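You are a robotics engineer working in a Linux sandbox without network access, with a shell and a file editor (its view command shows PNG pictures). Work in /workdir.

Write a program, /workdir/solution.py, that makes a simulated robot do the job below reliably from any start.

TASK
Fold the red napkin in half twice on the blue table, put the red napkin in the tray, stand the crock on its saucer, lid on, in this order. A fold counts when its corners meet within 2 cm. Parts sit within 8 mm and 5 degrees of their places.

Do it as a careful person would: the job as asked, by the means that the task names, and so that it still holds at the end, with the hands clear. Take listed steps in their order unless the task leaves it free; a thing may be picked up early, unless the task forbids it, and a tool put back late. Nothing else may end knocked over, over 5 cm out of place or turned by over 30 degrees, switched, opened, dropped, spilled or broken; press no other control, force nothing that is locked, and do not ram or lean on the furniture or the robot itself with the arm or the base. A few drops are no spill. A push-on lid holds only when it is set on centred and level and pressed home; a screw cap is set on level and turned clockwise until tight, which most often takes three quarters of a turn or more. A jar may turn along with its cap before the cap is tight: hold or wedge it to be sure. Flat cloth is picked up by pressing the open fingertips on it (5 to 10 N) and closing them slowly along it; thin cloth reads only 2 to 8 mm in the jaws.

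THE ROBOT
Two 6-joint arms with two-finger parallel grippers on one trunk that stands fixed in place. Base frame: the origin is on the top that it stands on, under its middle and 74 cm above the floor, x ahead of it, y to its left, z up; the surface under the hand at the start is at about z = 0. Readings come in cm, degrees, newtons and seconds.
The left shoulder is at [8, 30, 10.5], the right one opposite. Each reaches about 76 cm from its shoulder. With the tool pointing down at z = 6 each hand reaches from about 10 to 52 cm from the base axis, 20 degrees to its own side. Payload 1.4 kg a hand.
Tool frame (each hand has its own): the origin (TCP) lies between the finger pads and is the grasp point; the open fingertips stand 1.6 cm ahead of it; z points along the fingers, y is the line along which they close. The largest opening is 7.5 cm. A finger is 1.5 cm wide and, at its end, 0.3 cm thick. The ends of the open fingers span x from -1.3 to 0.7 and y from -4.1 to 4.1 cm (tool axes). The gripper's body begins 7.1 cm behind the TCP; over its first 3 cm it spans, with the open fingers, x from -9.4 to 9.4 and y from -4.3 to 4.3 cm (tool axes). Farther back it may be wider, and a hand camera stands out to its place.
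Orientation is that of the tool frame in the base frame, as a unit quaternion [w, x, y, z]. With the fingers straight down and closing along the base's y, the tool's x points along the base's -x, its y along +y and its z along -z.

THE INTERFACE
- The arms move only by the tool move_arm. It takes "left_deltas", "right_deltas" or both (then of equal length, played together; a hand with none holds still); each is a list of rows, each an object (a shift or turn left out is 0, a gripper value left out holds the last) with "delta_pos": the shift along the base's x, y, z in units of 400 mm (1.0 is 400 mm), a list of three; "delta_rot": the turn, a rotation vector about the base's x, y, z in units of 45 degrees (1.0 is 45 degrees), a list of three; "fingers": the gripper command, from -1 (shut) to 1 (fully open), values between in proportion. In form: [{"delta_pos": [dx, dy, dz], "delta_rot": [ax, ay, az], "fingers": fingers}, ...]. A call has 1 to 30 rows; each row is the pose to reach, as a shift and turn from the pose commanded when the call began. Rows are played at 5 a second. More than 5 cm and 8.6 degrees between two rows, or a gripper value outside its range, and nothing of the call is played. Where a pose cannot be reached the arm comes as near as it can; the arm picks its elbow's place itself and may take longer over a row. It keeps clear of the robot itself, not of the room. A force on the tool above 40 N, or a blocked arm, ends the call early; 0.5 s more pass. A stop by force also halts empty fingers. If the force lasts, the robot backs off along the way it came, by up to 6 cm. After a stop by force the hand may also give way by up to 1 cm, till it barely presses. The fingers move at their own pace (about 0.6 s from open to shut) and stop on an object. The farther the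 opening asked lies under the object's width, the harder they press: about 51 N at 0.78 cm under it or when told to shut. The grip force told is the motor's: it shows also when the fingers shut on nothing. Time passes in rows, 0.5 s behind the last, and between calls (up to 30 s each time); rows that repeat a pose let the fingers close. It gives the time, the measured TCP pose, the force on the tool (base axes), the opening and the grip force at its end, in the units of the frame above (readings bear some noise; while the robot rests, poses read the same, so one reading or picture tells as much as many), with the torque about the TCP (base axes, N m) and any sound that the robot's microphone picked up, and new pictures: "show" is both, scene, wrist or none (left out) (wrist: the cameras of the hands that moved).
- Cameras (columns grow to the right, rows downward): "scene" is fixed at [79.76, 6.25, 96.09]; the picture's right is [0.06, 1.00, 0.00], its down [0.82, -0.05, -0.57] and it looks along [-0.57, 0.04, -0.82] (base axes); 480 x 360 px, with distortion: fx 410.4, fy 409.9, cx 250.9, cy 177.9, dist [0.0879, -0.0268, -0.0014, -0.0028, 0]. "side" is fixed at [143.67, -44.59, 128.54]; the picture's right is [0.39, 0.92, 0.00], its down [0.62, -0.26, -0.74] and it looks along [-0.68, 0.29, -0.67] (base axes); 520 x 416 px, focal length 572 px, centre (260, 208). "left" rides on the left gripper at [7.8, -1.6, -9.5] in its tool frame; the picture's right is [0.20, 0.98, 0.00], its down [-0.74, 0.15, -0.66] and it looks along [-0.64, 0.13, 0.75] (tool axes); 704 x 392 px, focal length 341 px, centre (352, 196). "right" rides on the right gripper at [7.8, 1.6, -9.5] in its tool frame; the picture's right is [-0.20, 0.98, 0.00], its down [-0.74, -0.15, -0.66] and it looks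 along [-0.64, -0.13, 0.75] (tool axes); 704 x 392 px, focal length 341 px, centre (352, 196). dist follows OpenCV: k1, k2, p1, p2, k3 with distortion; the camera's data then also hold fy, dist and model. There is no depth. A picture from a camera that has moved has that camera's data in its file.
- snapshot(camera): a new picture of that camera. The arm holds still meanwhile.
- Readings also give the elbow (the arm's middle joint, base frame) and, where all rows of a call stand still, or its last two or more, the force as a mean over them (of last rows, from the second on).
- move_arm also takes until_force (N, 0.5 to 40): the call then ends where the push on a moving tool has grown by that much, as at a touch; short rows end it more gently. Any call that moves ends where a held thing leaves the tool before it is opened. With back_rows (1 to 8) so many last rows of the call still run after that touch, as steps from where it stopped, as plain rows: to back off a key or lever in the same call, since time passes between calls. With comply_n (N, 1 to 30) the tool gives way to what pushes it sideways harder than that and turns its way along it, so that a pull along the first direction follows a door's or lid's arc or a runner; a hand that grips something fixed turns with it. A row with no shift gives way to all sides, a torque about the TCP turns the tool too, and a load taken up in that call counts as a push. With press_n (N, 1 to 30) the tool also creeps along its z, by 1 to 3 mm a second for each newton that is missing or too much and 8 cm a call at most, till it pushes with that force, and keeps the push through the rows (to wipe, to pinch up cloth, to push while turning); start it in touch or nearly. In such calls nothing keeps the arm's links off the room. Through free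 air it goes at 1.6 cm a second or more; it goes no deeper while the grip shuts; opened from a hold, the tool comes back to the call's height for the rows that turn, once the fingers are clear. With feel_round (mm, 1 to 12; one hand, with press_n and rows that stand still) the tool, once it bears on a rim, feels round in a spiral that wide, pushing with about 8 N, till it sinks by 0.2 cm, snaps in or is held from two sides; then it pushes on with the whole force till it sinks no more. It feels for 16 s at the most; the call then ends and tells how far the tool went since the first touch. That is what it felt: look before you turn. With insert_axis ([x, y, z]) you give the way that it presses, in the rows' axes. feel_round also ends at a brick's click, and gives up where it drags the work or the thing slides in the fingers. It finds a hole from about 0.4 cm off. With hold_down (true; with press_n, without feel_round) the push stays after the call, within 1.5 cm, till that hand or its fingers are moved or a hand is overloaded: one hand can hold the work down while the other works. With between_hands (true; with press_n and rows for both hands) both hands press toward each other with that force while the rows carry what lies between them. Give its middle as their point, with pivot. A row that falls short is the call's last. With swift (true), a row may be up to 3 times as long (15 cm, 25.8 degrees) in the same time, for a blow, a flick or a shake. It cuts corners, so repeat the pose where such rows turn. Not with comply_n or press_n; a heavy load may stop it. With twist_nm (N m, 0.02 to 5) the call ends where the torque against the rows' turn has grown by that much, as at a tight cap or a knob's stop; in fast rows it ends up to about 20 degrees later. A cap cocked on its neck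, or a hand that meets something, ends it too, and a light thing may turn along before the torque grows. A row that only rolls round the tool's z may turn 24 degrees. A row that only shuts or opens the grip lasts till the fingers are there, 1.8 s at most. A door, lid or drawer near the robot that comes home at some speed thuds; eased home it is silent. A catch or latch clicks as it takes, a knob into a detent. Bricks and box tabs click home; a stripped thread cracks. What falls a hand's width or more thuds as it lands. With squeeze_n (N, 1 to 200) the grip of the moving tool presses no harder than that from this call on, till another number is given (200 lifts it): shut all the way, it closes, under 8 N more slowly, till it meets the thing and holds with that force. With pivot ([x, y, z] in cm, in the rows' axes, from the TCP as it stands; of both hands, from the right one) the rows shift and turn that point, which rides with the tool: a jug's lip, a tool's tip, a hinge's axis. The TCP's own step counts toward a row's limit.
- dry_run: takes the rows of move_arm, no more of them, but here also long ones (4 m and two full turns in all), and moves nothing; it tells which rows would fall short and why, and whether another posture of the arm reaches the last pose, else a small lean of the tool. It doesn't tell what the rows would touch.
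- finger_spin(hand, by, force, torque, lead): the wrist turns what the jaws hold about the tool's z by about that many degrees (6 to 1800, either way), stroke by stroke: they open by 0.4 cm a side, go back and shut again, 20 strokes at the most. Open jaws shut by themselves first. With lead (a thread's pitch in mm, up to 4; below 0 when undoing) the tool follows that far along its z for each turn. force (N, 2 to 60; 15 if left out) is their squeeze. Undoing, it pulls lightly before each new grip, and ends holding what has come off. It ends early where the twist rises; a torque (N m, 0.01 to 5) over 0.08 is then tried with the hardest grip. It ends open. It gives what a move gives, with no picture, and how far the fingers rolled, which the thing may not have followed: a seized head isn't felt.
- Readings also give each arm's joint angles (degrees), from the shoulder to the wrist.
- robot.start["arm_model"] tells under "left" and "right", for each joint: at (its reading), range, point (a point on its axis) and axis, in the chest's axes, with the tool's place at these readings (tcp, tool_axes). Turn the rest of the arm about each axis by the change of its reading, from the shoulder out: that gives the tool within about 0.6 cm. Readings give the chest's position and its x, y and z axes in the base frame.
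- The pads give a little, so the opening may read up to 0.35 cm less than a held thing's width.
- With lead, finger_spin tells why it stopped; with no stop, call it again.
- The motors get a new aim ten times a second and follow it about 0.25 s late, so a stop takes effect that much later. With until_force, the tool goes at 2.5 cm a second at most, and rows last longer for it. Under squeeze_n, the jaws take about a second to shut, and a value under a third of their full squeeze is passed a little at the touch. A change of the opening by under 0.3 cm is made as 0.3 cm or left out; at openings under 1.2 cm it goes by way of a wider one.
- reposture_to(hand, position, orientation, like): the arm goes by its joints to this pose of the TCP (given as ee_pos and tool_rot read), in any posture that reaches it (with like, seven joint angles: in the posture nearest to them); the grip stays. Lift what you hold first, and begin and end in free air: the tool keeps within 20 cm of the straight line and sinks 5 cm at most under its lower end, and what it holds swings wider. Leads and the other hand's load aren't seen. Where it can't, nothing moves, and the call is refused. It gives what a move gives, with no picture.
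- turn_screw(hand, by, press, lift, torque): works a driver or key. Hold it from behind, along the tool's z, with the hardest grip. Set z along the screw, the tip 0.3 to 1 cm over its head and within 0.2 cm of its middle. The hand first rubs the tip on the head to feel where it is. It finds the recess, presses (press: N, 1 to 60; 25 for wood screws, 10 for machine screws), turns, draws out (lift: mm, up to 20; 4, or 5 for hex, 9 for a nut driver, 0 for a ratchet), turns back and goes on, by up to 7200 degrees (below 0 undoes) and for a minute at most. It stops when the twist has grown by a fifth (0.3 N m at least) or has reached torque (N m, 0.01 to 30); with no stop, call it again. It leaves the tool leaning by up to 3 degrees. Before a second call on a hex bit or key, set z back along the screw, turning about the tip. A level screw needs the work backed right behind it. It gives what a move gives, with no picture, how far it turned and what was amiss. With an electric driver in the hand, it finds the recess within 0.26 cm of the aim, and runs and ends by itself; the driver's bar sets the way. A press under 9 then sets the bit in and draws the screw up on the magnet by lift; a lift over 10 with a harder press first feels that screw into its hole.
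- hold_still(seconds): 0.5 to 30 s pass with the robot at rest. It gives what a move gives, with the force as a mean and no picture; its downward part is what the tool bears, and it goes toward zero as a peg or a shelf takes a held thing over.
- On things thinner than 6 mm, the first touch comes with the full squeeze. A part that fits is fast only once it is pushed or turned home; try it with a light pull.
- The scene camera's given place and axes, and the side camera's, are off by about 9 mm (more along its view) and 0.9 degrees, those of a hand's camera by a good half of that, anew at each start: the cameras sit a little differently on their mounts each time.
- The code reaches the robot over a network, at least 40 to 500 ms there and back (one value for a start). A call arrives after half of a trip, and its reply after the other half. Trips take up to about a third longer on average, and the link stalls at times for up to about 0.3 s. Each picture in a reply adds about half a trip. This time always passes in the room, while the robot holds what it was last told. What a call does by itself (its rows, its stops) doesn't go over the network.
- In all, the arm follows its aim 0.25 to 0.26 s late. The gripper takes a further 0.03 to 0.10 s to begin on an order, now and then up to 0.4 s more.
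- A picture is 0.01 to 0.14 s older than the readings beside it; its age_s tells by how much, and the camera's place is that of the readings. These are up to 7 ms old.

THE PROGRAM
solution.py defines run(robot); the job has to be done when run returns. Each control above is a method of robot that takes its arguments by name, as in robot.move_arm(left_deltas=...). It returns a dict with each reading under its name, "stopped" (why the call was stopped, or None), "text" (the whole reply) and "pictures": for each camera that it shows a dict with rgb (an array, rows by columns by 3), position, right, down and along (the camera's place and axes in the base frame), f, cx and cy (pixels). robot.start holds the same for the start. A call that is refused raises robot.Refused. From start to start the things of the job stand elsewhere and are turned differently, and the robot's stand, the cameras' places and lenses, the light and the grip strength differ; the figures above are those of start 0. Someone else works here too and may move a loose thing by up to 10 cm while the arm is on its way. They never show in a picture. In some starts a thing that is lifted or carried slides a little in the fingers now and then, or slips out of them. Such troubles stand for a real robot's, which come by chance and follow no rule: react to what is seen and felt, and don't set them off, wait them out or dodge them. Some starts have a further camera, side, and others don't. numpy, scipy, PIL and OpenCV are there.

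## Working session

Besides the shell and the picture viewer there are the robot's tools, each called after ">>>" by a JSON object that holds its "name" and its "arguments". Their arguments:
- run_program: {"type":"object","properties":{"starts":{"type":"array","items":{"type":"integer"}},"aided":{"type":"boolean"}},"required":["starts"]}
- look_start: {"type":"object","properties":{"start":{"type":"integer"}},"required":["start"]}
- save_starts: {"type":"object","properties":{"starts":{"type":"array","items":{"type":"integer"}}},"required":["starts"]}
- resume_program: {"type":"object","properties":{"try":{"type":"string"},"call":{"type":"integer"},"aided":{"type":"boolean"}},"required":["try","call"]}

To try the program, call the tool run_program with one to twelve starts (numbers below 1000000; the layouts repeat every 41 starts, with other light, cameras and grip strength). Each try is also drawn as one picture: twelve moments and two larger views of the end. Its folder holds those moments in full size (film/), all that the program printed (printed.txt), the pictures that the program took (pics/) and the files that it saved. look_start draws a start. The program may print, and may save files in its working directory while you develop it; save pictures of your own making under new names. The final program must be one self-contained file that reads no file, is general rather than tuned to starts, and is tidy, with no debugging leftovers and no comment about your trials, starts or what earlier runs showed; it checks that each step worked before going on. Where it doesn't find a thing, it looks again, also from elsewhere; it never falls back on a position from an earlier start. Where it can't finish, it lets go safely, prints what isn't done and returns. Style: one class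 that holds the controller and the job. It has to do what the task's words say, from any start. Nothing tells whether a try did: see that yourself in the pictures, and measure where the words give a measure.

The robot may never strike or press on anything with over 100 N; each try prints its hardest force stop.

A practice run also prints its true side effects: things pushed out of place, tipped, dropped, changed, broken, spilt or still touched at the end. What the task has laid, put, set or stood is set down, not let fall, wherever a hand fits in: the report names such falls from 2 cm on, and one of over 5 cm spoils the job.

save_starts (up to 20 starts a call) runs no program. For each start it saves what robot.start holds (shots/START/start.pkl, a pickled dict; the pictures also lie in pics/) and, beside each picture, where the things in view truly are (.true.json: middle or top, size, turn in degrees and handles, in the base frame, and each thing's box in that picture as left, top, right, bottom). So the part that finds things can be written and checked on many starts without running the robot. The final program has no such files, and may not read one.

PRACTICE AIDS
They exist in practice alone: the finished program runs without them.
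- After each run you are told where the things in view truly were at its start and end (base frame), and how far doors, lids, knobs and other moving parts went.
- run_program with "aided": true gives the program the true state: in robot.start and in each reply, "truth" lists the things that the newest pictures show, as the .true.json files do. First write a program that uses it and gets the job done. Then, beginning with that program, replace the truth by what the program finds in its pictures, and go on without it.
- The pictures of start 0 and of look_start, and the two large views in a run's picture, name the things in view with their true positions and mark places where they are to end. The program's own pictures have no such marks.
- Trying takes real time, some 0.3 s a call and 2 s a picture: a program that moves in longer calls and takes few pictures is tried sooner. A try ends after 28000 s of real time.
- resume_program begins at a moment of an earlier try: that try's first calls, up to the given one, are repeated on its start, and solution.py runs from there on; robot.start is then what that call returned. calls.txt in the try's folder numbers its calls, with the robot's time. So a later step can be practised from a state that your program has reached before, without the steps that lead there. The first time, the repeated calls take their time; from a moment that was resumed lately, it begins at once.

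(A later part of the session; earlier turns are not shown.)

```bash
cd /workdir; cat dev/p2_vision.py dev/p8_job.py dev/main.py dev/dev_tail.py dev/xh.py dev/x17.py dev/x21.py
```

```text
# ---------------------------------------------------------------- cameras and colours

CAMERA_AT = {"left": vec(7.83, -1.6, -9.5), "right": vec(7.83, 1.6, -9.5)}
CAMERA_AXES = {"left": np.array([[0.203, 0.979, 0], [-0.739, 0.153, -0.656], [-0.642, 0.133, 0.755]]),
               "right": np.array([[-0.203, 0.979, 0], [-0.739, -0.153, -0.656], [-0.642, -0.133, 0.755]])}
HAND_LENS = {"f": 340.7, "fy": 340.7, "cx": 352.0, "cy": 196.0, "dist": None}
FINGER = np.array([[0.6, 0, 1.7], [0.6, 0.4, 1.7], [-0.7, 0, 1.7], [0.6, 2.9, -5.9], [0.6, 0, -7.1],
                   [0.6, 2.9, -7.1], [-7, 0, -7.1], [-7, 2.9, -7.1]])


def project(view, points):
    """Pixels and depths of points."""
    d = (np.asarray(points, float) - view["at"]) @ view["axes"].T
    depth = d[..., 2]
    x, y = d[..., 0] / np.maximum(depth, 0.5), d[..., 1] / np.maximum(depth, 0.5)
    if view["dist"] is not None:
        k1, k2, p1, p2, k3 = view["dist"]
        r2 = np.minimum(x * x + y * y, 1.5)
        k = 1 + r2 * (k1 + r2 * (k2 + r2 * k3))
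        x, y = x * k + 2 * p1 * x * y + p2 * (r2 + 2 * x * x), y * k + p1 * (r2 + 2 * y * y) + 2 * p2 * x * y
    return np.stack([view["cx"] + view["f"] * x, view["cy"] + view["fy"] * y], -1), depth


def sample(image, uv, fill=0):
    uv = np.clip(np.asarray(uv, np.float32) - 0.5, -9, 9999)
    if uv.ndim == 2:
        return sample(image, uv[None] + 0.5, fill)[0]
    return cv2.remap(image, uv[..., 0], uv[..., 1], cv2.INTER_LINEAR, borderValue=(fill,) * 4)


def plane(origin, step, shape, z):
    """Points of a level grid; rows run along x and columns along y."""
    i, j = np.indices(shape)
    return np.dstack([origin[0] + i * step, origin[1] + j * step, np.full(shape, float(z))])


def unhidden(at, axes, width, margin):
    """Pixels of a hand camera (placed in the tool frame) that the fingers leave free."""
    free = np.ones((392, 704), np.uint8)
    for side in (-1, 1):
        uv = project(dict(HAND_LENS, at=at, axes=axes), (FINGER + [0, width / 2, 0]) * [1, side, 1])[0]
        cv2.fillConvexPoly(free, cv2.convexHull(uv.astype(np.int32)), 0)
    free[335:, 150:570] = 0
    return cv2.erode(free, np.ones((2 * margin + 1,) * 2, np.uint8))


def log_colours(rgb):
    """Log red/green, log blue/green and log brightness."""
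    log = np.log(cv2.GaussianBlur(rgb.astype(np.float32), (0, 0), 0.6) + 4)
    return np.dstack([log[..., 0] - log[..., 1], log[..., 2] - log[..., 1], log[..., 1]])


def blueness(colour):
    return colour[..., 1] - colour[..., 0]


def bluest(colours):
    """The colour of the bluest large part of a picture."""
    coarse = colours[::3, ::3]
    lit = coarse[coarse[..., 2] >= min(4.0, np.median(coarse[..., 2]))]
    return np.median(lit[blueness(lit) > np.percentile(blueness(lit), 95) - 0.15], axis=0)


def step_up(x, lo, hi):
    return np.clip((x - lo) / (hi - lo), 0, 1)


def materials(t):
    """How much each pixel looks like each material, by its log colour less the table's."""
    a, b, light = t[..., 0], t[..., 1], t[..., 2]
    redness, warmth = a + 1.3 * b, a - b
    lit = step_up(light, -1.5, -1.1)
    return {"table": step_up(-warmth, -0.22, -0.12) * step_up(light, -0.9, -0.6),
            "clay": step_up(a, 0.45, 0.58) * step_up(-b, 0.28, 0.38) * step_up(-redness, -0.45, -0.3) * lit,
            "rust": step_up(a, 0.32, 0.45) * step_up(-b, 0.15, 0.25) * step_up(-redness, -0.5, -0.35) * lit,
            "wood": step_up(-b, 0.3, 0.4) * step_up(a, 0.24, 0.3) * step_up(-a, -0.6, -0.5) * step_up(light, -0.8, -0.5),
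            "cream": step_up(-b, 0.08, 0.15) * step_up(b, -0.42, -0.35) * step_up(-a, -0.36, -0.3) * step_up(light, -0.1, 0.15),
            "glaze": step_up(-b, 0.15, 0.22) * step_up(b, -0.48, -0.4) * step_up(-a, -0.42, -0.35) * lit,
            "red": step_up(redness, 0.25, 0.45) * step_up(a, 0.45, 0.6) * step_up(light + a, -1.1, -0.7)}


# ---------------------------------------------------------------- the tray and the crockery

SIZES = {"saucer": (7.0, 1.6), "lid": (5.4, 4.0), "crock": (5.3, 6.5)}  # radius and height
RIMS = {"saucer": (7.0, 1.5), "lid": (5.4, 1.2), "crock": (4.75, 6.5)}  # the same of the edge that is measured
# Of a grasp: how far aside and how high it lies, its depth past the TCP, the opening before and the least after it.
GRASPS = {"crock": (5.0, 5.3, 0.3, 3.2, 0.1), "lid": (0.0, 3.4, 0.7, 5.0, 0.8)}
WELL, SEAT = 0.5, 5.7  # height of the crock's foot on the saucer, and of the lid's foot over the crock's
TRAY = (12.5, 2.0)  # mean half side and height of its rim
STUFF = {"saucer": "cream", "lid": "clay", "crock": "glaze", "tray": "wood"}  # what lies inside that edge
MAP_ORIGIN, MAP_STEP, MAP_SHAPE = (-12.0, -100.0), 0.5, (200, 400)


def ring(middle, radius, z=0.0):
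    a = np.linspace(0, 2 * np.pi, 48, endpoint=False)
    return np.c_[middle[0] + radius * np.cos(a), middle[1] + radius * np.sin(a), np.full(48, z)]


def outline(name, place):
    """Points round a thing's rim; place is its foot's x, y and z or, of the tray, x, y, turn and excess length."""
    if name in RIMS:
        return ring(place, RIMS[name][0], place[2] + RIMS[name][1])
    s = np.linspace(-0.85, 0.85, 16)
    one = np.ones(16)
    rim = np.vstack([np.c_[one, s], np.c_[-s, one], np.c_[-one, -s], np.c_[s, -one]])
    rim = rim * (TRAY[0] + vec(1, -1) * place[3])
    return np.c_[rim, np.full(64, TRAY[1])] @ turn(UP, place[2]).T + vec(place[0], place[1], 0)


def overhead(view, kinds, z):
    """Material maps of a picture, drawn on the level at height z; zero where it shows nothing."""
    points = plane(MAP_ORIGIN, MAP_STEP, MAP_SHAPE, z)
    uv, depth = project(view, points)
    steep = (view["at"][2] - z) / np.linalg.norm(points - view["at"], axis=2)
    seen = sample(view["free"].astype(np.float32), uv) * (depth > 3) * (steep > 0.35)
    return [(sample(view["is"][k], uv) * seen).astype(np.float32) for k in kinds]


def band(image, inner, outer):
    r = np.hypot(*(np.indices((41, 41)) - 20.0)) * MAP_STEP
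    kernel = ((r >= inner) & (r <= outer)).astype(np.float32)
    return cv2.filter2D(image, -1, kernel / kernel.sum(), borderType=cv2.BORDER_CONSTANT)


def likeness(view, name):
    """Map of how well the picture shows the thing at each place, from 0 to 1."""
    if name == "crock":
        glaze, rust, table = overhead(view, ("glaze", "rust", "table"), 6.3)
        fit = np.clip(band(glaze - table - rust, 0, 4), 0, 1) * np.minimum(1, 3 * band(rust, 4.4, 6.2))
        return np.clip(fit, 0, 1) * np.clip(2.5 * band(table, 6.5, 8.5), 0, 1)
    if name == "napkin":
        red, table = overhead(view, ("red", "table"), 2)
        return np.clip(4 * band(red, 0, 6), 0, 1) * np.clip(1 - band(table, 0, 4), 0, 1)
    stuff, table = overhead(view, (STUFF[name], "table"), 1.5)
    if name == "tray":
        return np.clip(band(stuff - 2 * table, 0, 10), 0, 1)
    r = RIMS[name][0]
    return np.clip(band(stuff - table, 0, r - 0.5), 0, 1) * np.clip(1.3 * band(table - stuff, r + 0.8, r + 2.5), 0, 1)


def spot(views, name, taken=()):
    """Where the pictures best agree on a thing, or None."""
    maps = [likeness(v, name) for v in views]
    xy = plane(MAP_ORIGIN, MAP_STEP, MAP_SHAPE, 0)[..., :2]
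    total = cv2.GaussianBlur(sum(cv2.dilate(m, np.ones((7, 7))) ** 2 for m in maps), (0, 0), 3)
    for place, radius in taken:
        total[np.linalg.norm(xy - place[:2], axis=2) < radius] = 0
    peak = xy[np.unravel_index(total.argmax(), total.shape)]
    weight = sum(m ** 3 for m in maps) * (np.linalg.norm(xy - peak, axis=2) < (8 if name == "tray" else 4))
    if total.max() < 0.15 or weight.sum() <= 0:
        return None
    place = (xy * weight[..., None]).sum((0, 1)) / weight.sum()
    return tray_turn(views, place) if name == "tray" else vec(*place, 0)


def tray_turn(views, near):
    """The tray's middle and turn, from a rough middle."""
    evidence = sum(w - t for w, t in (overhead(v, ("wood", "table"), 1.5) for v in views))
    i, j = np.round((near - MAP_ORIGIN) / MAP_STEP).astype(int)
    patch = np.tanh(np.pad(evidence, 50)[i:i + 101, j:j + 101])
    grid = (np.indices((69, 69)) - 34.0).transpose(1, 2, 0) * MAP_STEP
    best = (-np.inf,)
    for angle in range(-45, 45, 3):
        inside = np.abs(grid @ turn(UP, angle)[:2, :2]).max(2) < TRAY[0]
        fit = cv2.matchTemplate(patch, inside.astype(np.float32), cv2.TM_CCORR)
        shift = np.array(np.unravel_index(fit.argmax(), fit.shape)) - 16
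        best = max(best, (fit.max(), *(MAP_ORIGIN + (np.array([i, j]) + shift) * MAP_STEP), angle))
    return vec(*best[1:], 0)


def rim_edges(view, name, place, reach):
    """Rim points that the picture shows: their indices, pixels and normals."""
    rim = outline(name, place)
    uv, depth = project(view, rim)
    along = project(view, rim + 0.01 * (np.roll(rim, -1, 0) - np.roll(rim, 1, 0)))[0] - uv
    if name == "tray":
        along = project(view, rim + 0.01 * np.repeat(rim[1::16] - rim[::16], 16, axis=0))[0] - uv
    normal = np.c_[-along[:, 1], along[:, 0]] / (np.linalg.norm(along, axis=1)[:, None] + 1e-9)
    offsets = np.arange(-reach - 4, reach + 4.1, 0.5)
    line = uv[:, None] + normal[:, None] * offsets[:, None]
    warm, free = sample(view["warm"], line), sample(view["free"], line)
    stuff, table = sample(view["is"][STUFF[name]], line), sample(view["is"]["table"], line)
    inner = np.maximum(stuff[:, 2:-14], stuff[:, 5:-11])
    outer = np.maximum(table[:, 16:], warm[:, 16:] < -2)
    if name == "lid":
        outer = np.maximum(outer, sample(view["is"]["glaze"], line)[:, 16:])
    if name == "crock":
        warm, rust = -60 * sample(view["tints"][..., 0], line), sample(view["is"]["rust"], line)
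        outer = np.maximum(rust[:, 10:-6], rust[:, 12:-4])
    drop = (warm[:, 6:-10] - warm[:, 10:-6]) * (inner > 0.4) * (outer > 0.4) * free[:, 16:] * free[:, :-16]
    rows = np.arange(len(rim))
    k = np.clip(drop.argmax(1), 1, drop.shape[1] - 2)
    a, m, b = drop[rows, k - 1], drop[rows, k], drop[rows, k + 1]
    found = uv + normal * (offsets[8 + k] + 0.5 * np.clip(0.5 * (a - b) / (a - 2 * m + b - 1e-6), -0.5, 0.5))[:, None]
    # On the near side the wall under the rim would be taken for it.
    outward = rim - vec(place[0], place[1], rim[0, 2])
    sight = view["at"] - rim
    facing = (outward * sight).sum(1) / np.linalg.norm(outward, axis=1) / sight[:, 2]
    limit = 0.3 if name == "tray" else 1.5
    good = (m > 7) & (depth > 4) & (facing < limit) & (sight[:, 2] > 0.4 * np.linalg.norm(sight, axis=1))
    return rows[good], found[good], normal[good]


def measure(views, name, place):
    """A thing's place fitted to its rim in the pictures, from a rough one; None if it is not there."""
    place = np.array(place, float)
    free = 3 if name == "tray" else 2

    def misfit(x):
        rim = outline(name, np.r_[x, place[free:]])
        return np.concatenate([((project(v, rim[k])[0] - uv) * normal).sum(1) for v, k, uv, normal in seen])
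    for reach in (22, 10, 5):
        seen = [(v, *rim_edges(v, name, place, reach)) for v in views]
        if sum(len(s[1]) for s in seen) < 12:
            return None
        fit = optimize.least_squares(misfit, place[:free], loss="cauchy", f_scale=reach / 4)
        place[:free] = fit.x
    snug = np.concatenate([s[1] for s in seen])[np.abs(fit.fun) < 2.5]
    return place if len(set(snug)) >= 14 else None


def fingertips(view):
    """Pixels of the two open fingertips in a hand picture, where they stand out."""
    grey = cv2.GaussianBlur(view["rgb"].max(2), (0, 0), 0.8).astype(np.float32)
    camera = dict(HAND_LENS, at=CAMERA_AT[view["name"]], axes=CAMERA_AXES[view["name"]])
    found = {}
    for side in (-1, 1):
        u, v = project(camera, tip_point(side, view["width"]))[0].astype(int)
        patch = grey[v - 42:v + 75, u - 55:u + 55]
        dark = np.percentile(patch[-25:], 15)
        level = min(dark + 28, (dark + np.percentile(patch[:40], 30)) / 2)
        count, labels = cv2.connectedComponents((patch < level).astype(np.uint8))
        if not labels[-1].any() or level < dark + 14:
            continue
        rows, cols = np.nonzero(labels == np.bincount(labels[-1][labels[-1] > 0]).argmax())
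        top = rows.min()
        if top > 2 and (rows == top + 6).sum() < 18 and 10 < (rows == top + 25).sum() < 42:
            found[side] = vec(cols[rows < top + 3].mean() + u - 54.5, top + v - 42)
    return found


def tip_point(side, width):
    return vec(0.5, side * (width / 2 + 0.22), 1.63)

    # ------------------------------------------------------------ the job

    def prepare(self):
        self.survey()
        self.make_room()

    def make_room(self):
        for name in self.plan_zone():
            self.make_way(name)
        self.disturbed = False

    def napkin(self, attempts=7):
        """Fold the napkin twice and put it in the tray; from the beginning again if a check fails."""
        for left in reversed(range(attempts)):
            try:
                return self.fold_and_store()
            except Unfinished:
                self.put_down()
                if not left:
                    raise
                self.search("napkin")

    def do(self):
        steps = [("finding the things", self.prepare),
                 ("folding the napkin and putting it in the tray", self.napkin),
                 ("standing the crock on its saucer", lambda: self.stack("crock", "saucer", WELL)),
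                 ("putting the lid on", lambda: self.stack("lid", "crock", SEAT))]
        try:
            while steps:
                steps[0][1]()
                steps.pop(0)
        except Unfinished as trouble:
            print(f"Stopped: {trouble}. Not done: {'; '.join(name for name, _ in steps)}.")
            self.put_down()
        self.swing(REST)


def run(robot):
    Job(robot).do()


import pickle, time, traceback, os
np.set_printoptions(precision=2, suppress=True, linewidth=200)
NAMES = {"saucer": "saucer", "lid": "crock lid", "crock": "soup crock", "tray": "tray", "napkin": "red napkin"}


class Spy:
    """Passes calls on to the robot and notes what comes back."""
    def __init__(self, robot, job):
        self._r, self._j, self.start, self.Refused = robot, job, robot.start, robot.Refused

    def __getattr__(self, name):
        def call(**kw):
            r = getattr(self._r, name)(**kw)
            self._j.note(name, kw, r)
            return r
        return call


def brief(x):
    if isinstance(x, np.ndarray):
        return str(np.round(x, 1).tolist()) if x.size < 10 else "..."
    if isinstance(x, dict) and "rgb" in x:
        return "view"
    if isinstance(x, dict):
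        return "{" + " ".join(f"{k[0]}:{brief(v)}" for k, v in x.items()) + "}"
    if isinstance(x, Shape):
        return f"shape{x.area:.0f}"
    if isinstance(x, (tuple, list)):
        return "(" + " ".join(brief(v) for v in x if not (isinstance(v, np.ndarray) and v.shape == (3, 3))) + ")"
    if isinstance(x, float):
        return f"{x:.2f}"
    return "" if callable(x) else str(x)


class Dev(Job):
    def __init__(self, robot):
        self.truth, self.calls, self.shots, self.t0, self.depth = {}, 0, 0, time.time(), 0
        self.logf = open("log.txt", "w")
        self.trace = open("trace.pkl", "wb")
        super().__init__(Spy(robot, self))
        self.calls = -1
        self.note("start", {}, robot.start)

    def note(self, name, kw, r):
        self.calls += 1
        for t in r.get("truth") or []:
            old = self.truth.get(t["name"])
            if old and t["name"] in ("saucer", "crock lid", "soup crock", "tray") and np.linalg.norm(np.subtract(old["centre"], t["centre"])) > 0.25:
                self.log("   moved", t["name"], old["centre"], t["centre"], "tilt", t["tilt"])
            self.truth[t["name"]] = t
        if name not in ("snapshot", "start"):
            extra = [l[:220] for l in r["text"].split("\n") if not l.startswith(("left_", "right_", "time", "chest", "left joints", "right joints", "stops so far"))]
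            if extra:
                self.log("   !", name, extra)
            if "left_ee_pos" in r:
                pickle.dump(("move", self.calls, {h: self.aimed(h) for h in HANDS}, {k: v for k, v in r.items() if k not in ("pictures", "text")}), self.trace)

    def log(self, *a):
        print(f"[{self.calls} {self.state['time']:.0f}s]" + " " * self.depth, *a, file=self.logf, flush=True)

    def view(self, name, picture):
        v = super().view(name, picture)
        pickle.dump(("view", self.calls, name, {k: x for k, x in picture.items() if k != "rgb"}, {k: x for k, x in self.state.items() if k not in ("pictures", "text")},
                     {k: x.copy() for k, x in self.errors.items()}, {k: None if x is None else np.array(x) for k, x in self.places.items()}, dict(self.truth)), self.trace)
        self.trace.flush()
        v["call"] = self.calls
        return v

    def say(self, h, tag=""):
        p, R = self.pose(h)
        self.log(tag, h, p, "lag", self.reading(h)[0] - self.aim[h][0], "F", self.state.get(h + "_mean force", self.state[h + "_force"]), "w", self.width(h))

    def nap(self, tag=""):
        t = self.truth.get("red napkin")
        if t:
            C = np.array(t["own_corners"])
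            d = lambda a, b: round(float(np.linalg.norm(C[a] - C[b])), 1)
            self.log("   nap", tag, t["own_corners"], t["lies_open"], t["top_z"], "sides", d(0, 1), d(2, 3), "|", d(1, 2), d(3, 0), "diag", d(0, 2), d(1, 3))
            return C

    def report_places(self):
        self.log("errors", self.errors["left"], self.errors["right"])
        if self.truth:
            self.log("place err", *[f"{n} {self.places[n][:2] - self.truth[NAMES[n]]['centre'][:2]}" for n in STUFF], "yaw", self.places["tray"][2])

    def survey(self):
        super().survey()
        self.report_places()

    def plan_zone(self):
        r = super().plan_zone()
        self.log("zone", self.middle, heading(self.axes[:, 0]), self.near, r)
        pickle.dump(("zone", self.calls, dict(middle=self.middle, axes=self.axes, near=self.near, far=self.far, inside=self.inside)), self.trace)
        return r

    def map_napkin(self, hands, guess, matters=None, **kw):
        shape = super().map_napkin(hands, guess, matters, **kw)
        box = corners(shape, self.axes[:, 0])
        self.log(f"map area {shape.area:.0f}", "box", brief(box), "sides", sides(box), "blunt", blunt(shape, box), f"ragged {ragged(shape.rim, box):.2f}")
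        self.nap()
        pickle.dump(("shape", self.calls, tuple(shape), self.truth.get("red napkin")), self.trace)
        return shape

    def pinch(self, grips, opening, *a, **kw):
        spots = super().pinch(grips, opening, *a, **kw)
        for h in grips:
            R = grips[h][1]
            self.log("pinch", h, brief(grips[h][0]), "at", spots[h], "op", opening, "y", brief(R[:, 1]), "z", brief(R[:, 2]), "w", self.width(h), offs(self, h))
        return spots

    def let_go(self, hands, *a):
        self.log("let_go", {h: brief(self.tip(h)) for h in hands}); self.nap("held")
        return super().let_go(hands, *a)

    def locate(self, name, hand):
        view = super().locate(name, hand); p = self.places[name]
        t = self.truth.get(NAMES[name])
        self.log("locate", name, hand, p, *(["err", p[:2] - t["centre"][:2], "foot", t["foot_top_z"], "tilt", t["tilt"]] if t else []))
        return view

    def watch(self, *a):
        moved = super().watch(*a)
        if moved:
            self.log("WATCH", {n: self.places[n] for n in moved})
        return moved

    def set_down(self, name, hand, *a):
        self.look(hand)
        super().set_down(name, hand, *a)
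        self.say(hand, "down")
        t = self.truth.get(NAMES[name])
        if t:
            self.log("down", t["centre"], t["foot_top_z"], t["tilt"])


def traced(name):
    inner = getattr(Dev, name)

    def call(self, *a, **kw):
        self.log(">", name, *map(brief, a))
        self.depth += 1
        try:
            r = inner(self, *a, **kw)
        except Unfinished as e:
            self.log("X", name, e)
            raise
        finally:
            self.depth -= 1
        if r is not None:
            self.log("<", name, brief(r))
        return r
    setattr(Dev, name, call)


for _n in ("spread", "open_out", "draw_out", "lay_out", "take_side", "shove", "smooth", "fold_once", "square_up", "fold_again", "to_tray", "put_down", "stack", "move", "make_way", "lay", "park"):
    if hasattr(Dev, _n):
        traced(_n)


def offs(j, h):
    if "red napkin" not in j.truth:
        return ""
    d = np.linalg.norm(np.array(j.truth["red napkin"]["own_corners"]) - j.tip(h), axis=1)
    return f"corner {d.argmin()} at {d.min():.1f}"


def run(robot):
    job = Dev(robot)
    try:
        experiment(job)
    except Exception:
        job.log(traceback.format_exc())
        print("EXC")
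    job.log("real", round(time.time() - job.t0))


def resume(j):
    import base64, zlib
    key = min(RESUME, key=lambda k: abs(k[0] - j.state["time"]) + abs(k[1] - j.state["left_ee_pos"][0]))
    d = RESUME[key]
    j.errors = {k: np.array(v) for k, v in d["errors"].items()}
    j.places = {k: None if v is None else np.array(v) for k, v in d["places"].items()}
    j.aim = {h: forward(h, np.array(q)) for h, q in d["aim"].items()}
    j.jaws = {h: 0.0 if j.width(h) < 1.2 else j.width(h) for h in HANDS}
    for k, v in d["zone"].items():
        setattr(j, k, np.array(v) if isinstance(v, list) else v)
    top = np.frombuffer(zlib.decompress(base64.b64decode(d["top"])), np.uint8).reshape(MAP_SHAPE).copy()
    j.inside = cv2.distanceTransform(top, cv2.DIST_L2, 3) * MAP_STEP - 1
    pickle.dump(("zone", j.calls, dict(middle=j.middle, axes=j.axes, near=j.near, far=j.far, inside=j.inside)), j.trace)
    j.log("resume", d["name"], d["k"])
    return d["k"]


def own(j):
    return np.array(j.truth["red napkin"]["own_corners"])


def meet(j):
    C = own(j)
    D = np.linalg.norm(C[:, None] - C[None], axis=2)
    return round(float(min(max(D[0, 1], D[2, 3]), max(D[1, 2], D[3, 0]))), 1), round(float(D.max()), 1)


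def ev(j, tag, **kw):
    pickle.dump(("ev", j.calls, tag, dict(kw, C=own(j), t=j.state["time"])), j.trace)
    j.trace.flush()


def pairs(j, tag):
    C = own(j)
    m = meet(j)
    if m[1] < 12:
        b = C[:, 2].argmin()
        j.log("P", tag, m, *[np.round(c - C[0] * (1, 1, 0), 1) for c in C], "top", j.truth["red napkin"]["top_z"])
    else:
        ps = min(([(0, 1), (3, 2)], [(1, 2), (0, 3)]), key=lambda ps: sum(np.linalg.norm(C[a] - C[b]) for a, b in ps))
        j.log("P", tag, m, *[f"{a}-{b} {np.round(C[a, :2] - C[b, :2], 1)} z {C[a, 2]} {C[b, 2]} at {C[b, :2]}" for a, b in ps], "top", j.truth["red napkin"]["top_z"])


def experiment(j):
    k = int(os.getcwd().split("start")[-1]) // 41
    mapper, release, pinch, stroke = j.map_napkin, j.release, j.pinch, j.stroke

    def note(tag, **kw):
        j.look("scene")
        pairs(j, tag)
        ev(j, tag, **kw)

    def check(shape, box, length, marks):
        short = np.array([(pattern(shape, box, c) - m + 0.6) % CHECK - 0.6 for c, m in marks.items()])
        try:
            Job.check(j, shape, box, length, marks)
            j.log("NEAT yes", meet(j), brief(short))
        except Unfinished:
            j.log("NEAT no", meet(j), brief(short))
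        ev(j, "check", box=box, length=length, marks=marks, short=short)
        if meet(j)[0] > 3.2 or length < 20 and meet(j)[1] > 5:
            raise Unfinished("truly bad")

    def spy_map(*a, **kw):
        if j.state["time"] > LIMIT + 230 * j.folding:
            raise TimeoutError()
        return mapper(*a, **kw)

    def spy_release(hands):
        note("held", tips={h: j.tip(h) for h in hands}, z={h: j.pose(h)[1][:, 2] for h in hands})
        release(hands)
        note("released")

    def spy_stroke(grips):
        stroke(grips)
        if j.folding:
            note("stroked", grips={h: tuple(g) for h, g in grips.items()})

    def spy_pinch(grips, *a, **kw):
        r = pinch(grips, *a, **kw)
        if j.folding:
            if len(r) == 1:
                j.look(*r)
            note("pinched", spots=r, w={h: j.width(h) for h in r}, tips={h: j.tip(h) for h in r}, grips={h: tuple(g) for h, g in grips.items()})
        return r
    j.check, j.map_napkin, j.release, j.pinch, j.stroke, j.folding = check, spy_map, spy_release, spy_pinch, spy_stroke, False
    j.prepare()
    while j.state["time"] < LIMIT:
        try:
            j.folding = False
            shape, square, grips = j.spread()
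            j.folding = True
            k += 1
            j.KIND, j.GRIP = (("edge", 5.0), ("corner", 4.5), ("edge", 6.5))[k % 3]
            j.TILT = (30, 55)[k % 2]
            j.log("variant", j.KIND, j.GRIP, j.TILT)
            marks = [pattern(shape, square, c) for c in range(4)]
            ev(j, "flat", box=square, marks=marks, variant=(j.KIND, j.GRIP, j.TILT))
            guess = j.fold_once(square, grips)
            ev(j, "guess", box=guess)
            box = j.square_up(guess, marks)
            j.log("FOLD1", meet(j))
            box, mark = j.fold_again(box, marks)
            j.log("FOLD2", meet(j))
            ev(j, "fold2", box=box)
            box = j.to_tray(box, mark)
            j.log("TRAY", meet(j), j.truth["red napkin"]["centre"], j.truth["tray"]["centre"])
            ev(j, "tray", box=box)
            j.places["napkin"] = vec(*box.mean(0), 0)
        except TimeoutError:
            break
        except Exception as e:
            j.log(repr(e) if isinstance(e, Unfinished) else traceback.format_exc()[-500:])
            try:
                j.put_down()
                j.search("napkin")
            except Unfinished as e:
                j.log("AGAIN", repr(e))
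    j.put_down()


LIMIT = 420


def experiment(j):
    try:
        trial(j)
    finally:
        print("".join(l[:150].rstrip() + "\n" for l in open("log.txt") if " P " in l or "] shut" in l or "!" in l and "joint 6" not in l or "variant" in l or "] tug" in l))


def trial(j):
    resume(j)
    j.log("variant", OPEN, INSIDE, HIGH, LEAN, BACK, TUG)
    j.look("scene")
    C = own(j)
    shape = j.map_napkin(HANDS, ring(j.places["napkin"], 10, 1.0), sharp=4.0)
    box = corners(shape, j.axes[:, 0])
    box = np.roll(box, -np.linalg.norm(box - C[:, :2].mean(0), axis=1).argmin(), 0)
    if (box[3] - box[0])[1] < (box[1] - box[0])[1]:
        box = box[[0, 3, 2, 1]]
    j.log("box", brief(box))

    def note(tag, *cams):
        for c in cams or ("scene",):
            j.look(c)
        pairs(j, tag)
    pairs(j, "before")
    hand = "left"
    inner = square_to(box[2:], box[0] - box[3])[1]
    edge = box[2:].mean(0)
    j.rest("right")
    grip = j.edge_grip(hand, edge + (INSIDE - 0.75 * OPEN) * inner, inner, OPEN, 4, other=REST["right"], askew=20)
    j.pinch({hand: grip}, OPEN, within=0.2)
    j.say(hand, "shut")
    note("lifted", hand)
    tray, spot, R = j.places["tray"], j.tip(hand)[:2], j.pose(hand)[1]
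    way = max((turn(UP, tray[2] + 90 * k)[:2, 0] for k in range(4)), key=lambda w: w @ (unit(tray[:2] - spot) - 0.5 * inner))
    end = tray[:2] + 9.0 * way
    far = np.linalg.norm(end - spot)
    curve = bezier([spot, spot - far / 4 * inner, end - far / 2.5 * way, end], 9)
    left = np.r_[np.cumsum(np.linalg.norm(np.diff(curve, axis=0), axis=1)[::-1])[::-1], 0]
    stops = []
    for k in range(1, 9):
        ahead = unit(curve[min(k + 1, 8)] - curve[k - 1]) if k < 8 else way
        upright = tool(heading(R[:, 1]) - 90 + wrap(heading(way) - heading(-inner)) * min(1, k / 6))
        stops.append((vec(*curve[k], min(HIGH, 2.6 + left[k] / 3)), turn(np.cross(UP, vec(*ahead, 0)), LEAN) @ upright))
    j.carry({hand: stops}, step=2.0)
    note("held", hand)
    for s, z in BACK:
        j.carry({hand: [(vec(*(end - s * way), z), upright)]}, step=1.0)
        note(f"back {(end - j.tip(hand)[:2]) @ way:.1f}", hand)
    j.let_go([hand], 3.0)
    shape = j.map_napkin([hand], ring(tray, 10, 1.6), sharp=4.0)
    pairs(j, "tray")
    for inset, opening, firmer in TUG:
        C = own(j)
        D, goal = C[TOP, :2], np.delete(C, TOP, 0)[:, :2].mean(0)
        into = unit(vec(*j.truth["red napkin"]["centre"][:2]) - D)
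        point = D + inset * into
        across = vec(-into[1], into[0]) if opening < 0 else into
        opening = abs(opening)
        R = j.stance(hand, point, across, opening, REST["right"], askew=20)
        depth = j.press({hand: Grip(point, R, across)}, opening, within=0.2, firmer=firmer)[hand]
        j.log("tug", goal - D, "force", j.state["left_force"])
        widths = np.linspace(opening, 1.3, 3)[1:]
        j.play({hand: [j.aimed(hand)] * 3}, {hand: np.r_[widths, 0]})
        j.nudge({hand: (depth + 1.0) * UP})
        j.log("tug width", j.width(hand))
        note("pinched", hand)
        j.nudge({hand: vec(*(goal - D), 0)}, step=1.0)
        j.nudge({hand: vec(0, 0, -1.0 - depth / 2)}, step=1.0)
        note("moved", hand)
        j.play({hand: [j.aimed(hand)] * 3}, {hand: np.linspace(1.3, opening + 0.5, 3)})
        j.nudge({hand: 7 * UP})
        shape = j.map_napkin([hand], ring(tray, 10, 1.6), sharp=4.0)
        pairs(j, "tugged")
```

```bash
cd /workdir; cat tmp/rep.py; cat tmp/top.py; cat tmp/g2.py; ls runs | tail -30; cat dev/p7_crock.py
```

```text
import json,glob,pickle,sys,os
open('/workdir/tmp/all.py','w').write(''.join(open(_f).read() for _f in sorted(glob.glob('/workdir/dev/p[0-9]*.py')))); exec(compile(open('/workdir/tmp/all.py').read(),'/workdir/tmp/all.py','exec'))
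np.set_printoptions(precision=2,suppress=True,linewidth=200)
NAMES = {"saucer": "saucer", "lid": "crock lid", "crock": "soup crock", "tray": "tray", "napkin": "red napkin"}
def things(s):
    T={}
    for f in glob.glob(f'/workdir/shots/{s}/pics/*.true.json') or glob.glob(f'/workdir/shots/{s%41}/pics/*.true.json'):
        for t in json.load(open(f))['things']: T[t['name']]=t
    return T
class FakeRobot:
    def __init__(s,start): s.start=start
def trace(run):
    out=[]
    with open(f'/workdir/runs/{run}/trace.pkl','rb') as f:
        while True:
            try: out.append(pickle.load(f))
            except Exception: return out
def replay(run,calls=None,fresh=False):
    """job, views as they were (or with zero errors when fresh)"""
    tr=[t for t in trace(run) if t[0]=='view']; j=Job(FakeRobot(tr[0][4])); V=[]
    files={n:iter(sorted(glob.glob(f'/workdir/runs/{run}/pics/*_{n}.png'),key=lambda f:int(f.split('/')[-1].split('_')[0]))[-sum(t[2]==n for t in tr):]) for n in ('left','right','scene','side')}
    for _,call,name,pic,state,errors,places,truth in tr:
        f=next(files[name])
        if calls is not None and call not in calls: continue
        j.state=state
        if not fresh: j.errors=errors; j.places=places
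        v=j.view(name,dict(pic,rgb=cv2.imread(f)[...,::-1].copy())); v['call']=call; v['truth']=truth; v['places']=places; V.append(v)
    return j,V
def montage(ims,cols,scale=1,out='/workdir/tmp/m.png'):
    ims=[cv2.resize(i,None,fx=scale,fy=scale,interpolation=cv2.INTER_AREA if scale<1 else cv2.INTER_CUBIC) for i in ims]
    H=max(i.shape[0] for i in ims);W=max(i.shape[1] for i in ims); M=np.zeros((-(-len(ims)//cols)*H,cols*W,3),np.uint8)
    for k,i in enumerate(ims): M[k//cols*H:k//cols*H+i.shape[0],k%cols*W:k%cols*W+i.shape[1]]=i if i.ndim==3 else i[...,None]
    cv2.imwrite(out,M[...,::-1])
import sys
exec(open('/workdir/tmp/rep.py').read())
# top.py PX COLS run:from:to ... : every hand picture in the range, rectified onto the table round the napkin
S=int(sys.argv[1]); ims=[]
for arg in sys.argv[3:]:
    run,a,b,*w=arg.split(':'); j,V=replay(run,range(int(a),int(b)+1)); W=float(w[0]) if w else 44
    for v in V:
        if v['name'] not in HANDS: continue
        C=np.array(v['truth']['red napkin']['own_corners']); m=(C.max(0)+C.min(0))[:2]/2 if W>30 else np.array(v['truth']['red napkin']['centre'][:2])
        g=(S/2-np.indices((S,S)).transpose(1,2,0))*W/S+m
        uv,d=project(v,np.dstack([g,np.full((S,S),.3)]))
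        im=cv2.remap(v['rgb'],uv[...,0].astype(np.float32),uv[...,1].astype(np.float32),cv2.INTER_CUBIC)
        for i,c in enumerate(C):
            p=v['at']+(c-v['at'])*(v['at'][2]-.3)/(v['at'][2]-c[2])
            cv2.circle(im,tuple(np.round(S/2-(p[:2]-m)[::-1]*S/W).astype(int).tolist()),3,[(255,255,0),(0,255,0),(0,255,255),(255,0,255)][i],-1)
        cv2.putText(im,f"{run[9:]}:{v['call']} z "+' '.join(f'{c[2]:.1f}' for c in C),(3,14),0,.45,(255,255,0)); ims.append(im)
montage(ims,int(sys.argv[2]))
# corners of the quartered napkin in its own frame (u: along 2nd fold's way, v: along 1st fold's way), relative to the bottom corner A
import re,glob,sys,numpy as np
np.set_printoptions(precision=1,suppress=True,linewidth=200,floatmode='fixed',sign=' ')
def arr(l,n=0): return np.array(eval(re.findall(r'\[\[.*?\]\]',l)[n]))
unit=lambda v:v/np.linalg.norm(v)
for d in sorted(sum((glob.glob(f'runs/{a}*') for a in sys.argv[1:]),[])):
    L=open(d+'/log.txt').read().split('\n')
    S=[(n,arr(L[n-1]),arr(L[n])) for n in range(len(L)) if ' nap ' in L[n] and 'map area' in L[n-1]]
    flat=half=ids=None
    for n,box,c in S:
        D=np.linalg.norm(c[:,None]-c[None],axis=2); side=[D[k,(k+1)%4] for k in range(4)]
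        if min(side)>26: flat=c; half=ids=None; continue
        if flat is None: continue
        ps=min(([(0, 1), (3, 2)], [(1, 2), (0, 3)]), key=lambda ps: sum(D[a,b] for a, b in ps))
        if D.max()>26 and max(D[p] for p in ps)<6:
            if half is None:
                mv=lambda a:np.linalg.norm(c[a]-flat[a])
                pairs=[(a,b) if mv(a)>mv(b) else (b,a) for a,b in ps]
            half=c; hbox=box; ids=None; continue
        if D.max()<8 and half is not None:
            k=np.linalg.norm(box-c[:,:2].mean(0),axis=1).argmin(); e=[unit(box[k]-box[k-1]),unit(box[k]-box[(k+1)%4])]
            if ids is None:
                pairs.sort(key=lambda p:np.linalg.norm(c[p[1]]-half[p[1]])); (B,A),(C,Dd)=pairs; ids=[A,B,C,Dd]
                u=unit((half[A]-half[Dd])[:2]); v=np.array([-u[1],u[0]]); v*=np.sign(v@(half[A,:2]-hbox.mean(0))); hand=np.sign(np.cross(u,v))
                print(d[5:], ' half: B-A',np.array([u,v])@(half[B]-half[A])[:2],'C-D',np.array([-u,v])@(half[C]-half[Dd])[:2])
            if np.sign(np.cross(*e))!=hand: e=e[::-1]
            m=unit(e[0]+e[1]); p=unit(e[0]-e[1]); F=np.array([m+p,m-p])/2**.5
            tags=[l.split(']')[1].split()[0:2] for l in L[n:n+8] if re.search('FOLD2|SHIFT|TRAY',l)]
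            print('   ',L[n][:11],*[f"{nm} {F@(c[i]-c[ids[0]])[:2]} z{c[i,2]}" for nm,i in zip('BCD',ids[1:])],'A z',c[ids[0],2],f'max {D.max():.1f}',*tags[:1])
025_start1446
025_start1491
025_start1534
025_start1579
025_start1622
025_start1667
025_start1709
025_start1752
025_start1797
026_start1804
026_start1806
026_start1807
026_start1809
026_start1813
026_start1815
026_start1817
026_start1819
026_start1825
026_start1826
026_start1831
026_start1834
027_start1804
028_start1804
029_start1804
030_start1804
031_start1804
032_start1804
033_start1804
034_start1804
035_start1804

    # ------------------------------------------------------------ the crockery

    def locate(self, name, hand):
        """Measure from close by where a rigid thing stands, looking for it if it has left its place; the picture that shows it."""
        used, views = [], []
        for _ in range(6):
            place = self.places[name]
            used.append(self.lookout(hand, outline(name, place)[::4], 0.0, used))
            views += self.visit({hand: used[-1]}, 0.0)
            found = measure(views[-1:], name, place)
            if found is not None and np.linalg.norm(found[:2] - place[:2]) < 1.5:
                self.places[name] = found
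                return views[-1]
            if found is None:
                views.append(self.look("scene"))
                found = self.spotted(views, name)
            if found is not None:
                self.places[name] = found
            elif len(used) == 3:
                self.search(name)
        raise Unfinished(f"the {name} is not to be seen")

    def grasp(self, name, hand, side, lean, yaw, place):
        """The tool's pose on the crock's rim or the lid's knob, when its foot is at a place."""
        aside, height, depth = GRASPS[name][:3]
        R = tool(heading(place[:2] - BASE[hand]) + yaw, lean)
        # The fingers widen to one side, and the crock's round wall centres itself on them.
        wider = abs(aside) / 5 * (0.82 - lean / 40) * unit(R[:, 0] * (1, 1, 0))
        return place + height * UP + side * aside * R[:, 1] - depth * R[:, 2] + wider, R

    def way_over(self, name, hand, start, goal):
        """A way round the arm's base from above one place to above another, just high enough to pass the other things."""
        polar = [(np.linalg.norm(p[:2] - BASE[hand]), heading(p[:2] - BASE[hand])) for p in (start, goal)]
        count = 2 + int(np.linalg.norm(goal[:2] - start[:2]) / 2.5)
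        way = np.array([vec(*BASE[hand], 0) + r * turn(UP, a)[:, 0] for r, a in np.linspace(*polar, count)])
        for other in STUFF:
            if other != name:
                top = self.places[other][2] + SIZES[other][1] if other in SIZES else TRAY[1]
                passing = distance_to(other, self.places[other], way[:, :2]) < SIZES[name][0] + 3.5
                way[:, 2] = np.maximum(way[:, 2], top * passing)
        return way + 1.8 * UP

    def plan_move(self, name, start, goal):
        """Hand, side of the rim, lean and first and last yaw with which a thing gets to a goal upright; or None."""
        others = [[*self.places[n][:2], self.places[n][2] + z, r] for n, z, r in (("crock", 2, 6.5), ("lid", 0, 4.5))
                  if n != name and np.linalg.norm(self.places[n][:2] - start[:2]) > 3]

        def fits(yaw, place):
            balls = self.exactly(hand, *self.grasp(name, hand, side, lean, yaw, place), margin=2.5)
            return balls is not None and gap(balls, rested) > APART and (not others or gap(balls[6:-1], np.array(others)) > 0.3)
        for hand in sorted(HANDS, key=lambda h: max(np.linalg.norm(p[:2] - BASE[h]) for p in (start, goal))):
            rested, way = body(OTHER[hand], REST[OTHER[hand]]), self.way_over(name, hand, start, goal)
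            for lean in (0, 5, 10, 15, 20, 25, 30, 35, 40, 45, -10, -20):
                options = []
                for side in (1, -1):
                    first, last = ([yaw for yaw in range(-100, 101, 20) if all(fits(yaw, p + z * UP) for z in (-1, 4))]
                                   for p in (start, goal))
                    options += [(abs(a - b) + abs(a) + abs(b), side, a, b) for a in first for b in last]
                for _, side, a, b in sorted(options)[:40]:
                    if all(map(fits, np.linspace(a, b, len(way)), way)):
                        return hand, side, lean, a, b
        return None

    def move(self, name, goal, base=None):
        """Take the crock or the lid and set its foot down at a goal, perhaps on a base; False if it was missed or lost."""
        plan = self.plan_move(name, self.places[name], goal)
        if plan is None:
            raise Unfinished(f"the {name} cannot be reached")
        hand, side, lean, first, last = plan
        opening, thinnest = GRASPS[name][3:]
        pose = lambda place, yaw=first: self.grasp(name, hand, side, lean, yaw, place)
        held = lambda: self.holds(hand) and self.width(hand) > thinnest
        start, placed = self.places[name], False
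        self.swing({OTHER[hand]: REST[OTHER[hand]], hand: self.command(hand, *self.within_reach(hand, *pose(start + 9 * UP)))},
                   {hand: opening})
        self.glide({hand: [pose(start + 4.2 * UP)]}, step=2.5)
        self.settle({hand: pose(start + 4.2 * UP)}, tries=2)
        seen = measure([self.look(hand)], name, start)
        if not self.watch(self.look("scene")) and (seen is None or np.linalg.norm(seen - start) < 1.5):
            start = start if seen is None else seen
            self.settle({hand: pose(start + 4.2 * UP)})
            if self.nudge({hand: -4.2 * UP}, step=1.0):
                self.settle({hand: pose(start)}, tries=2)
                self.hold({hand: 0}, 2)
        if held():
            way = self.way_over(name, hand, start, goal)
            self.glide({hand: [pose(way[0])]}, step=1.5)
            self.settle({hand: pose(way[0])}, within=0.4, tries=2)
            sag = (self.true(hand, self.aimed(hand))[0][2] - self.pose(hand)[0][2]) * UP
            poses = [pose(p + sag, yaw) for p, yaw in zip(way, np.linspace(first, last, len(way)))]
            if held() and self.glide({hand: poses[1:]}, step=2.2) and held():
                if base and self.watch(self.look("scene"), [base]):
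                    goal = vec(*self.places[base][:2], goal[2])
                    self.glide({hand: [pose(vec(*goal[:2], way[-1][2]) + sag, last)]}, step=2.2)
                self.set_down(name, hand, lambda place: pose(place, last), goal, way[-1][2])
                self.places[name], placed = np.array(goal), True
        self.hold({hand: opening})
        self.nudge({hand: 4 * UP})
        p, R = self.pose(hand)
        self.glide({hand: [self.within_reach(hand, p + 5 * UP, R)]})
        return placed

    def set_down(self, name, hand, pose, goal, height):
        """From above the goal: see how the thing sits in the fingers, centre it and lower it till it stands."""
        over = goal + 1.6 * UP
        self.nudge({hand: (over[2] - height) * UP}, step=1.0)
        self.settle({hand: pose(over)})
        seen = measure([self.look(hand)], name, over + self.pose(hand)[0] - pose(over)[0])
        if seen is not None and (1.2 if name == "crock" else 0) < np.linalg.norm(seen - over) < 2.5:
            self.settle({hand: (self.pose(hand)[0] + (over - seen) * (1, 1, 0), pose(over)[1])}, within=0.1)
        self.nudge({hand: -2.5 * UP}, step=0.4, rest=1)

    def nearer_hand(self, name):
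        return min(HANDS, key=lambda h: np.linalg.norm(self.places[name][:2] - BASE[h]))

    def stack(self, name, base, rise):
        """Set one thing centred on another, its foot so much higher."""
        for _ in range(6):
            if np.linalg.norm((self.places[name] - self.places[base])[:2]) > 5:
                self.locate(base, self.nearer_hand(base))
                self.locate(name, self.nearer_hand(name))
            goal = self.places[base] + rise * UP
            if self.plan_move(name, self.places[name], goal) is None:
                reach = lambda xy: np.linalg.norm(xy - BASE[self.nearer_hand(base)], axis=2)
                self.park(name, lambda xy: np.abs(reach(xy) - 38), goal)
                self.locate(name, self.nearer_hand(name))
            placed = self.move(name, goal, base)
            view = self.locate(name, self.nearer_hand(name))
            under = measure([view], base, self.places[base]) if base == "saucer" else None
            if under is not None and np.linalg.norm(under - self.places[base]) < 2:
                self.places[base] = under
            if placed and np.linalg.norm((self.places[name] - self.places[base])[:2]) < 0.5:
                return
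        raise Unfinished(f"the {name} is not centred on the {base}")

    def park(self, name, cost, goal=None):
        """Stand the crock or the lid at a free place of little cost, from which it gets on to a goal if one is given."""
        xy, room = self.room([n for n in STUFF if n != name])
        cost = cost(xy) + 0.3 * np.linalg.norm(xy - self.places[name][:2], axis=2) + 6 * np.maximum(SIZES[name][0] + 3 - room, 0)
        free = [vec(*p, 0) for p in xy.reshape(-1, 2)[np.argsort(cost.ravel())[:3000:40]]]
        for _ in range(4):
            self.locate(name, self.nearer_hand(name))
            place = next((p for p in free if self.plan_move(name, self.places[name], p)
                          and (goal is None or self.plan_move(name, p, goal))), None)
            if place is None or self.move(name, place):
                return

    def make_way(self, name):
        """Stand the crock or the lid clear of the napkin and of where that is to be laid out."""
        def cost(xy):
            beside = np.abs((xy - self.middle[:2]) @ self.axes[:2, :2]).max(2) - SIDE / 2 - 3
            apart = np.linalg.norm(xy - self.places["napkin"][:2], axis=2) - 11
            return 6 * np.maximum(SIZES[name][0] + 3 - np.minimum(beside, apart), 0)
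        self.park(name, cost)
```

```bash
cd /workdir; grep -v "] *[<>]" runs/035_start1804/log.txt | cut -c1-170 | head -40; rm -f tmp/m.png; timeout 200 python3 tmp/top.py 420 4 035_start1804:0:200:28; ls runs/035_start1804/pics | head -50
```

```text
[0 278s] resume 026_start1804:206 0
[0 278s] variant 5.0 3.75 5.0 0 [] [(5.0, 3.5, -0.3)]
[5 280s]    ! move_arm ['right hand out of reach, approached as far as the arm can: row 4 (row 4: joint 6 at its end (1 is at the shoulder); short by 1.7 cm and 10.0 degr
[8 287s] map area 264 box [[40.7, 13.0], [24.9, 8.8], [28.1, -6.5], [44.5, -3.4]] sides [16.25 15.66 16.69 16.81] blunt [0.51 0.64 0.58 1.22] ragged 0.63
[8 287s]    nap  [[42.4, -3.8, 0.8], [44.0, -2.8, 0.1], [44.2, -2.2, 0.2], [43.9, -2.7, 0.2]] 0.27 2.2 sides 2.0 0.6 | 0.6 2.0 diag 2.5 0.2
[8 287s] box [[44.5, -3.4], [28.1, -6.5], [24.9, 8.8], [40.7, 13.0]]
[8 287s] P before (2.0, 2.5) [0.  0.  0.8] [1.6 1.  0.1] [1.8 1.6 0.2] [1.5 1.1 0.2] top 2.2
[16 299s] pinch left [33.1, 9.7] at [33.74  7.18  0.26] op 5.0 y [-0.3, 1.0, -0.1] z [0.0, -0.1, -1.0] w 0.18 corner 2 at 14.1
[16 299s] shut left [33.76  6.68  3.72] lag [0.04 0.23 0.38] F [-5.8, 4.4, -1.9] w 0.18
[17 299s] P lifted (2.3, 4.0) [0.  0.  0.8] [1.6 0.9 0.1] [2.2 3.3 0.1] [1.5 1.1 0.2] top 4.5
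[19 305s] P held (4.2, 5.6) [0.  0.  1.4] [1.9 0.4 0.7] [3.6 4.2 0.7] [1.3 0.7 0.8] top 5.5
[19 305s] let_go {'left': '[37.9, 53.9, 2.9]'}
[19 305s]    nap held [[42.4, 38.1, 1.4], [44.3, 38.5, 0.7], [46.0, 42.3, 0.7], [43.7, 38.8, 0.8]] 0.26 5.5 sides 2.1 4.2 | 4.2 1.6 diag 5.6 0.7
[27 316s] map area 264 box [[45.9, 55.6], [30.7, 55.2], [28.2, 40.2], [45.9, 37.6]] sides [15.21 15.21 17.84 17.97] blunt [0.13 0.11 0.28 2.26] ragged 1.62
[27 316s]    nap  [[42.4, 38.1, 1.4], [44.3, 38.5, 0.7], [46.1, 42.1, 0.7], [43.7, 38.8, 0.8]] 0.28 2.7 sides 2.1 4.1 | 4.0 1.6 diag 5.5 0.7
[27 316s] P tray (4.0, 5.5) [0.  0.  1.4] [1.9 0.4 0.7] [3.7 4.  0.7] [1.3 0.7 0.8] top 2.7
[31 321s] tug [-2.63 -3.63] force [4.2, 2.7, 8.2]
[33 324s] tug width 0.0
[34 324s] P pinched (2.7, 3.5) [0.  0.  1.3] [1.8 0.5 0.7] [0.9 3.4 1.1] [1.4 0.8 0.8] top 2.7
[35 324s]    ! move_arm ['stopped in row 5 (left hand): the held thing left the tool; the commanded pose is now the measured one']
[37 327s] P moved (1.6, 2.4) [0.  0.  1.3] [1.8 0.4 0.7] [1.7 1.6 1.7] [1.4 0.7 0.8] top 2.9
[42 332s] map area 246 box [[45.8, 53.0], [30.7, 56.2], [27.2, 40.9], [42.8, 37.3]] sides [15.44 15.68 15.95 15.93] blunt [0.33 0.31 0.34 1.06] ragged 0.62
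[42 332s]    nap  [[40.9, 37.8, 1.3], [42.8, 38.0, 0.7], [42.9, 39.1, 1.7], [42.5, 38.3, 0.8]] 0.26 2.8 sides 2.0 1.3 | 1.5 1.7 diag 2.4 0.4
[42 332s] P tugged (1.7, 2.4) [0.  0.  1.3] [1.9 0.2 0.7] [2.  1.3 1.7] [1.6 0.5 0.8] top 2.8
[42 332s] real 131
241_right.json
241_right.png
242_scene.json
242_scene.png
244_left.json
244_left.png
245_scene.json
245_scene.png
247_right.json
247_right.png
249_right.json
249_right.png
259_left.json
259_left.png
261_left.json
261_left.png
266_left.json
266_left.png
267_scene.json
267_scene.png
269_left.json
269_left.png
276_left.json
276_left.png
279_left.json
279_left.png
284_left.json
284_left.png
285_scene.json
285_scene.png
```

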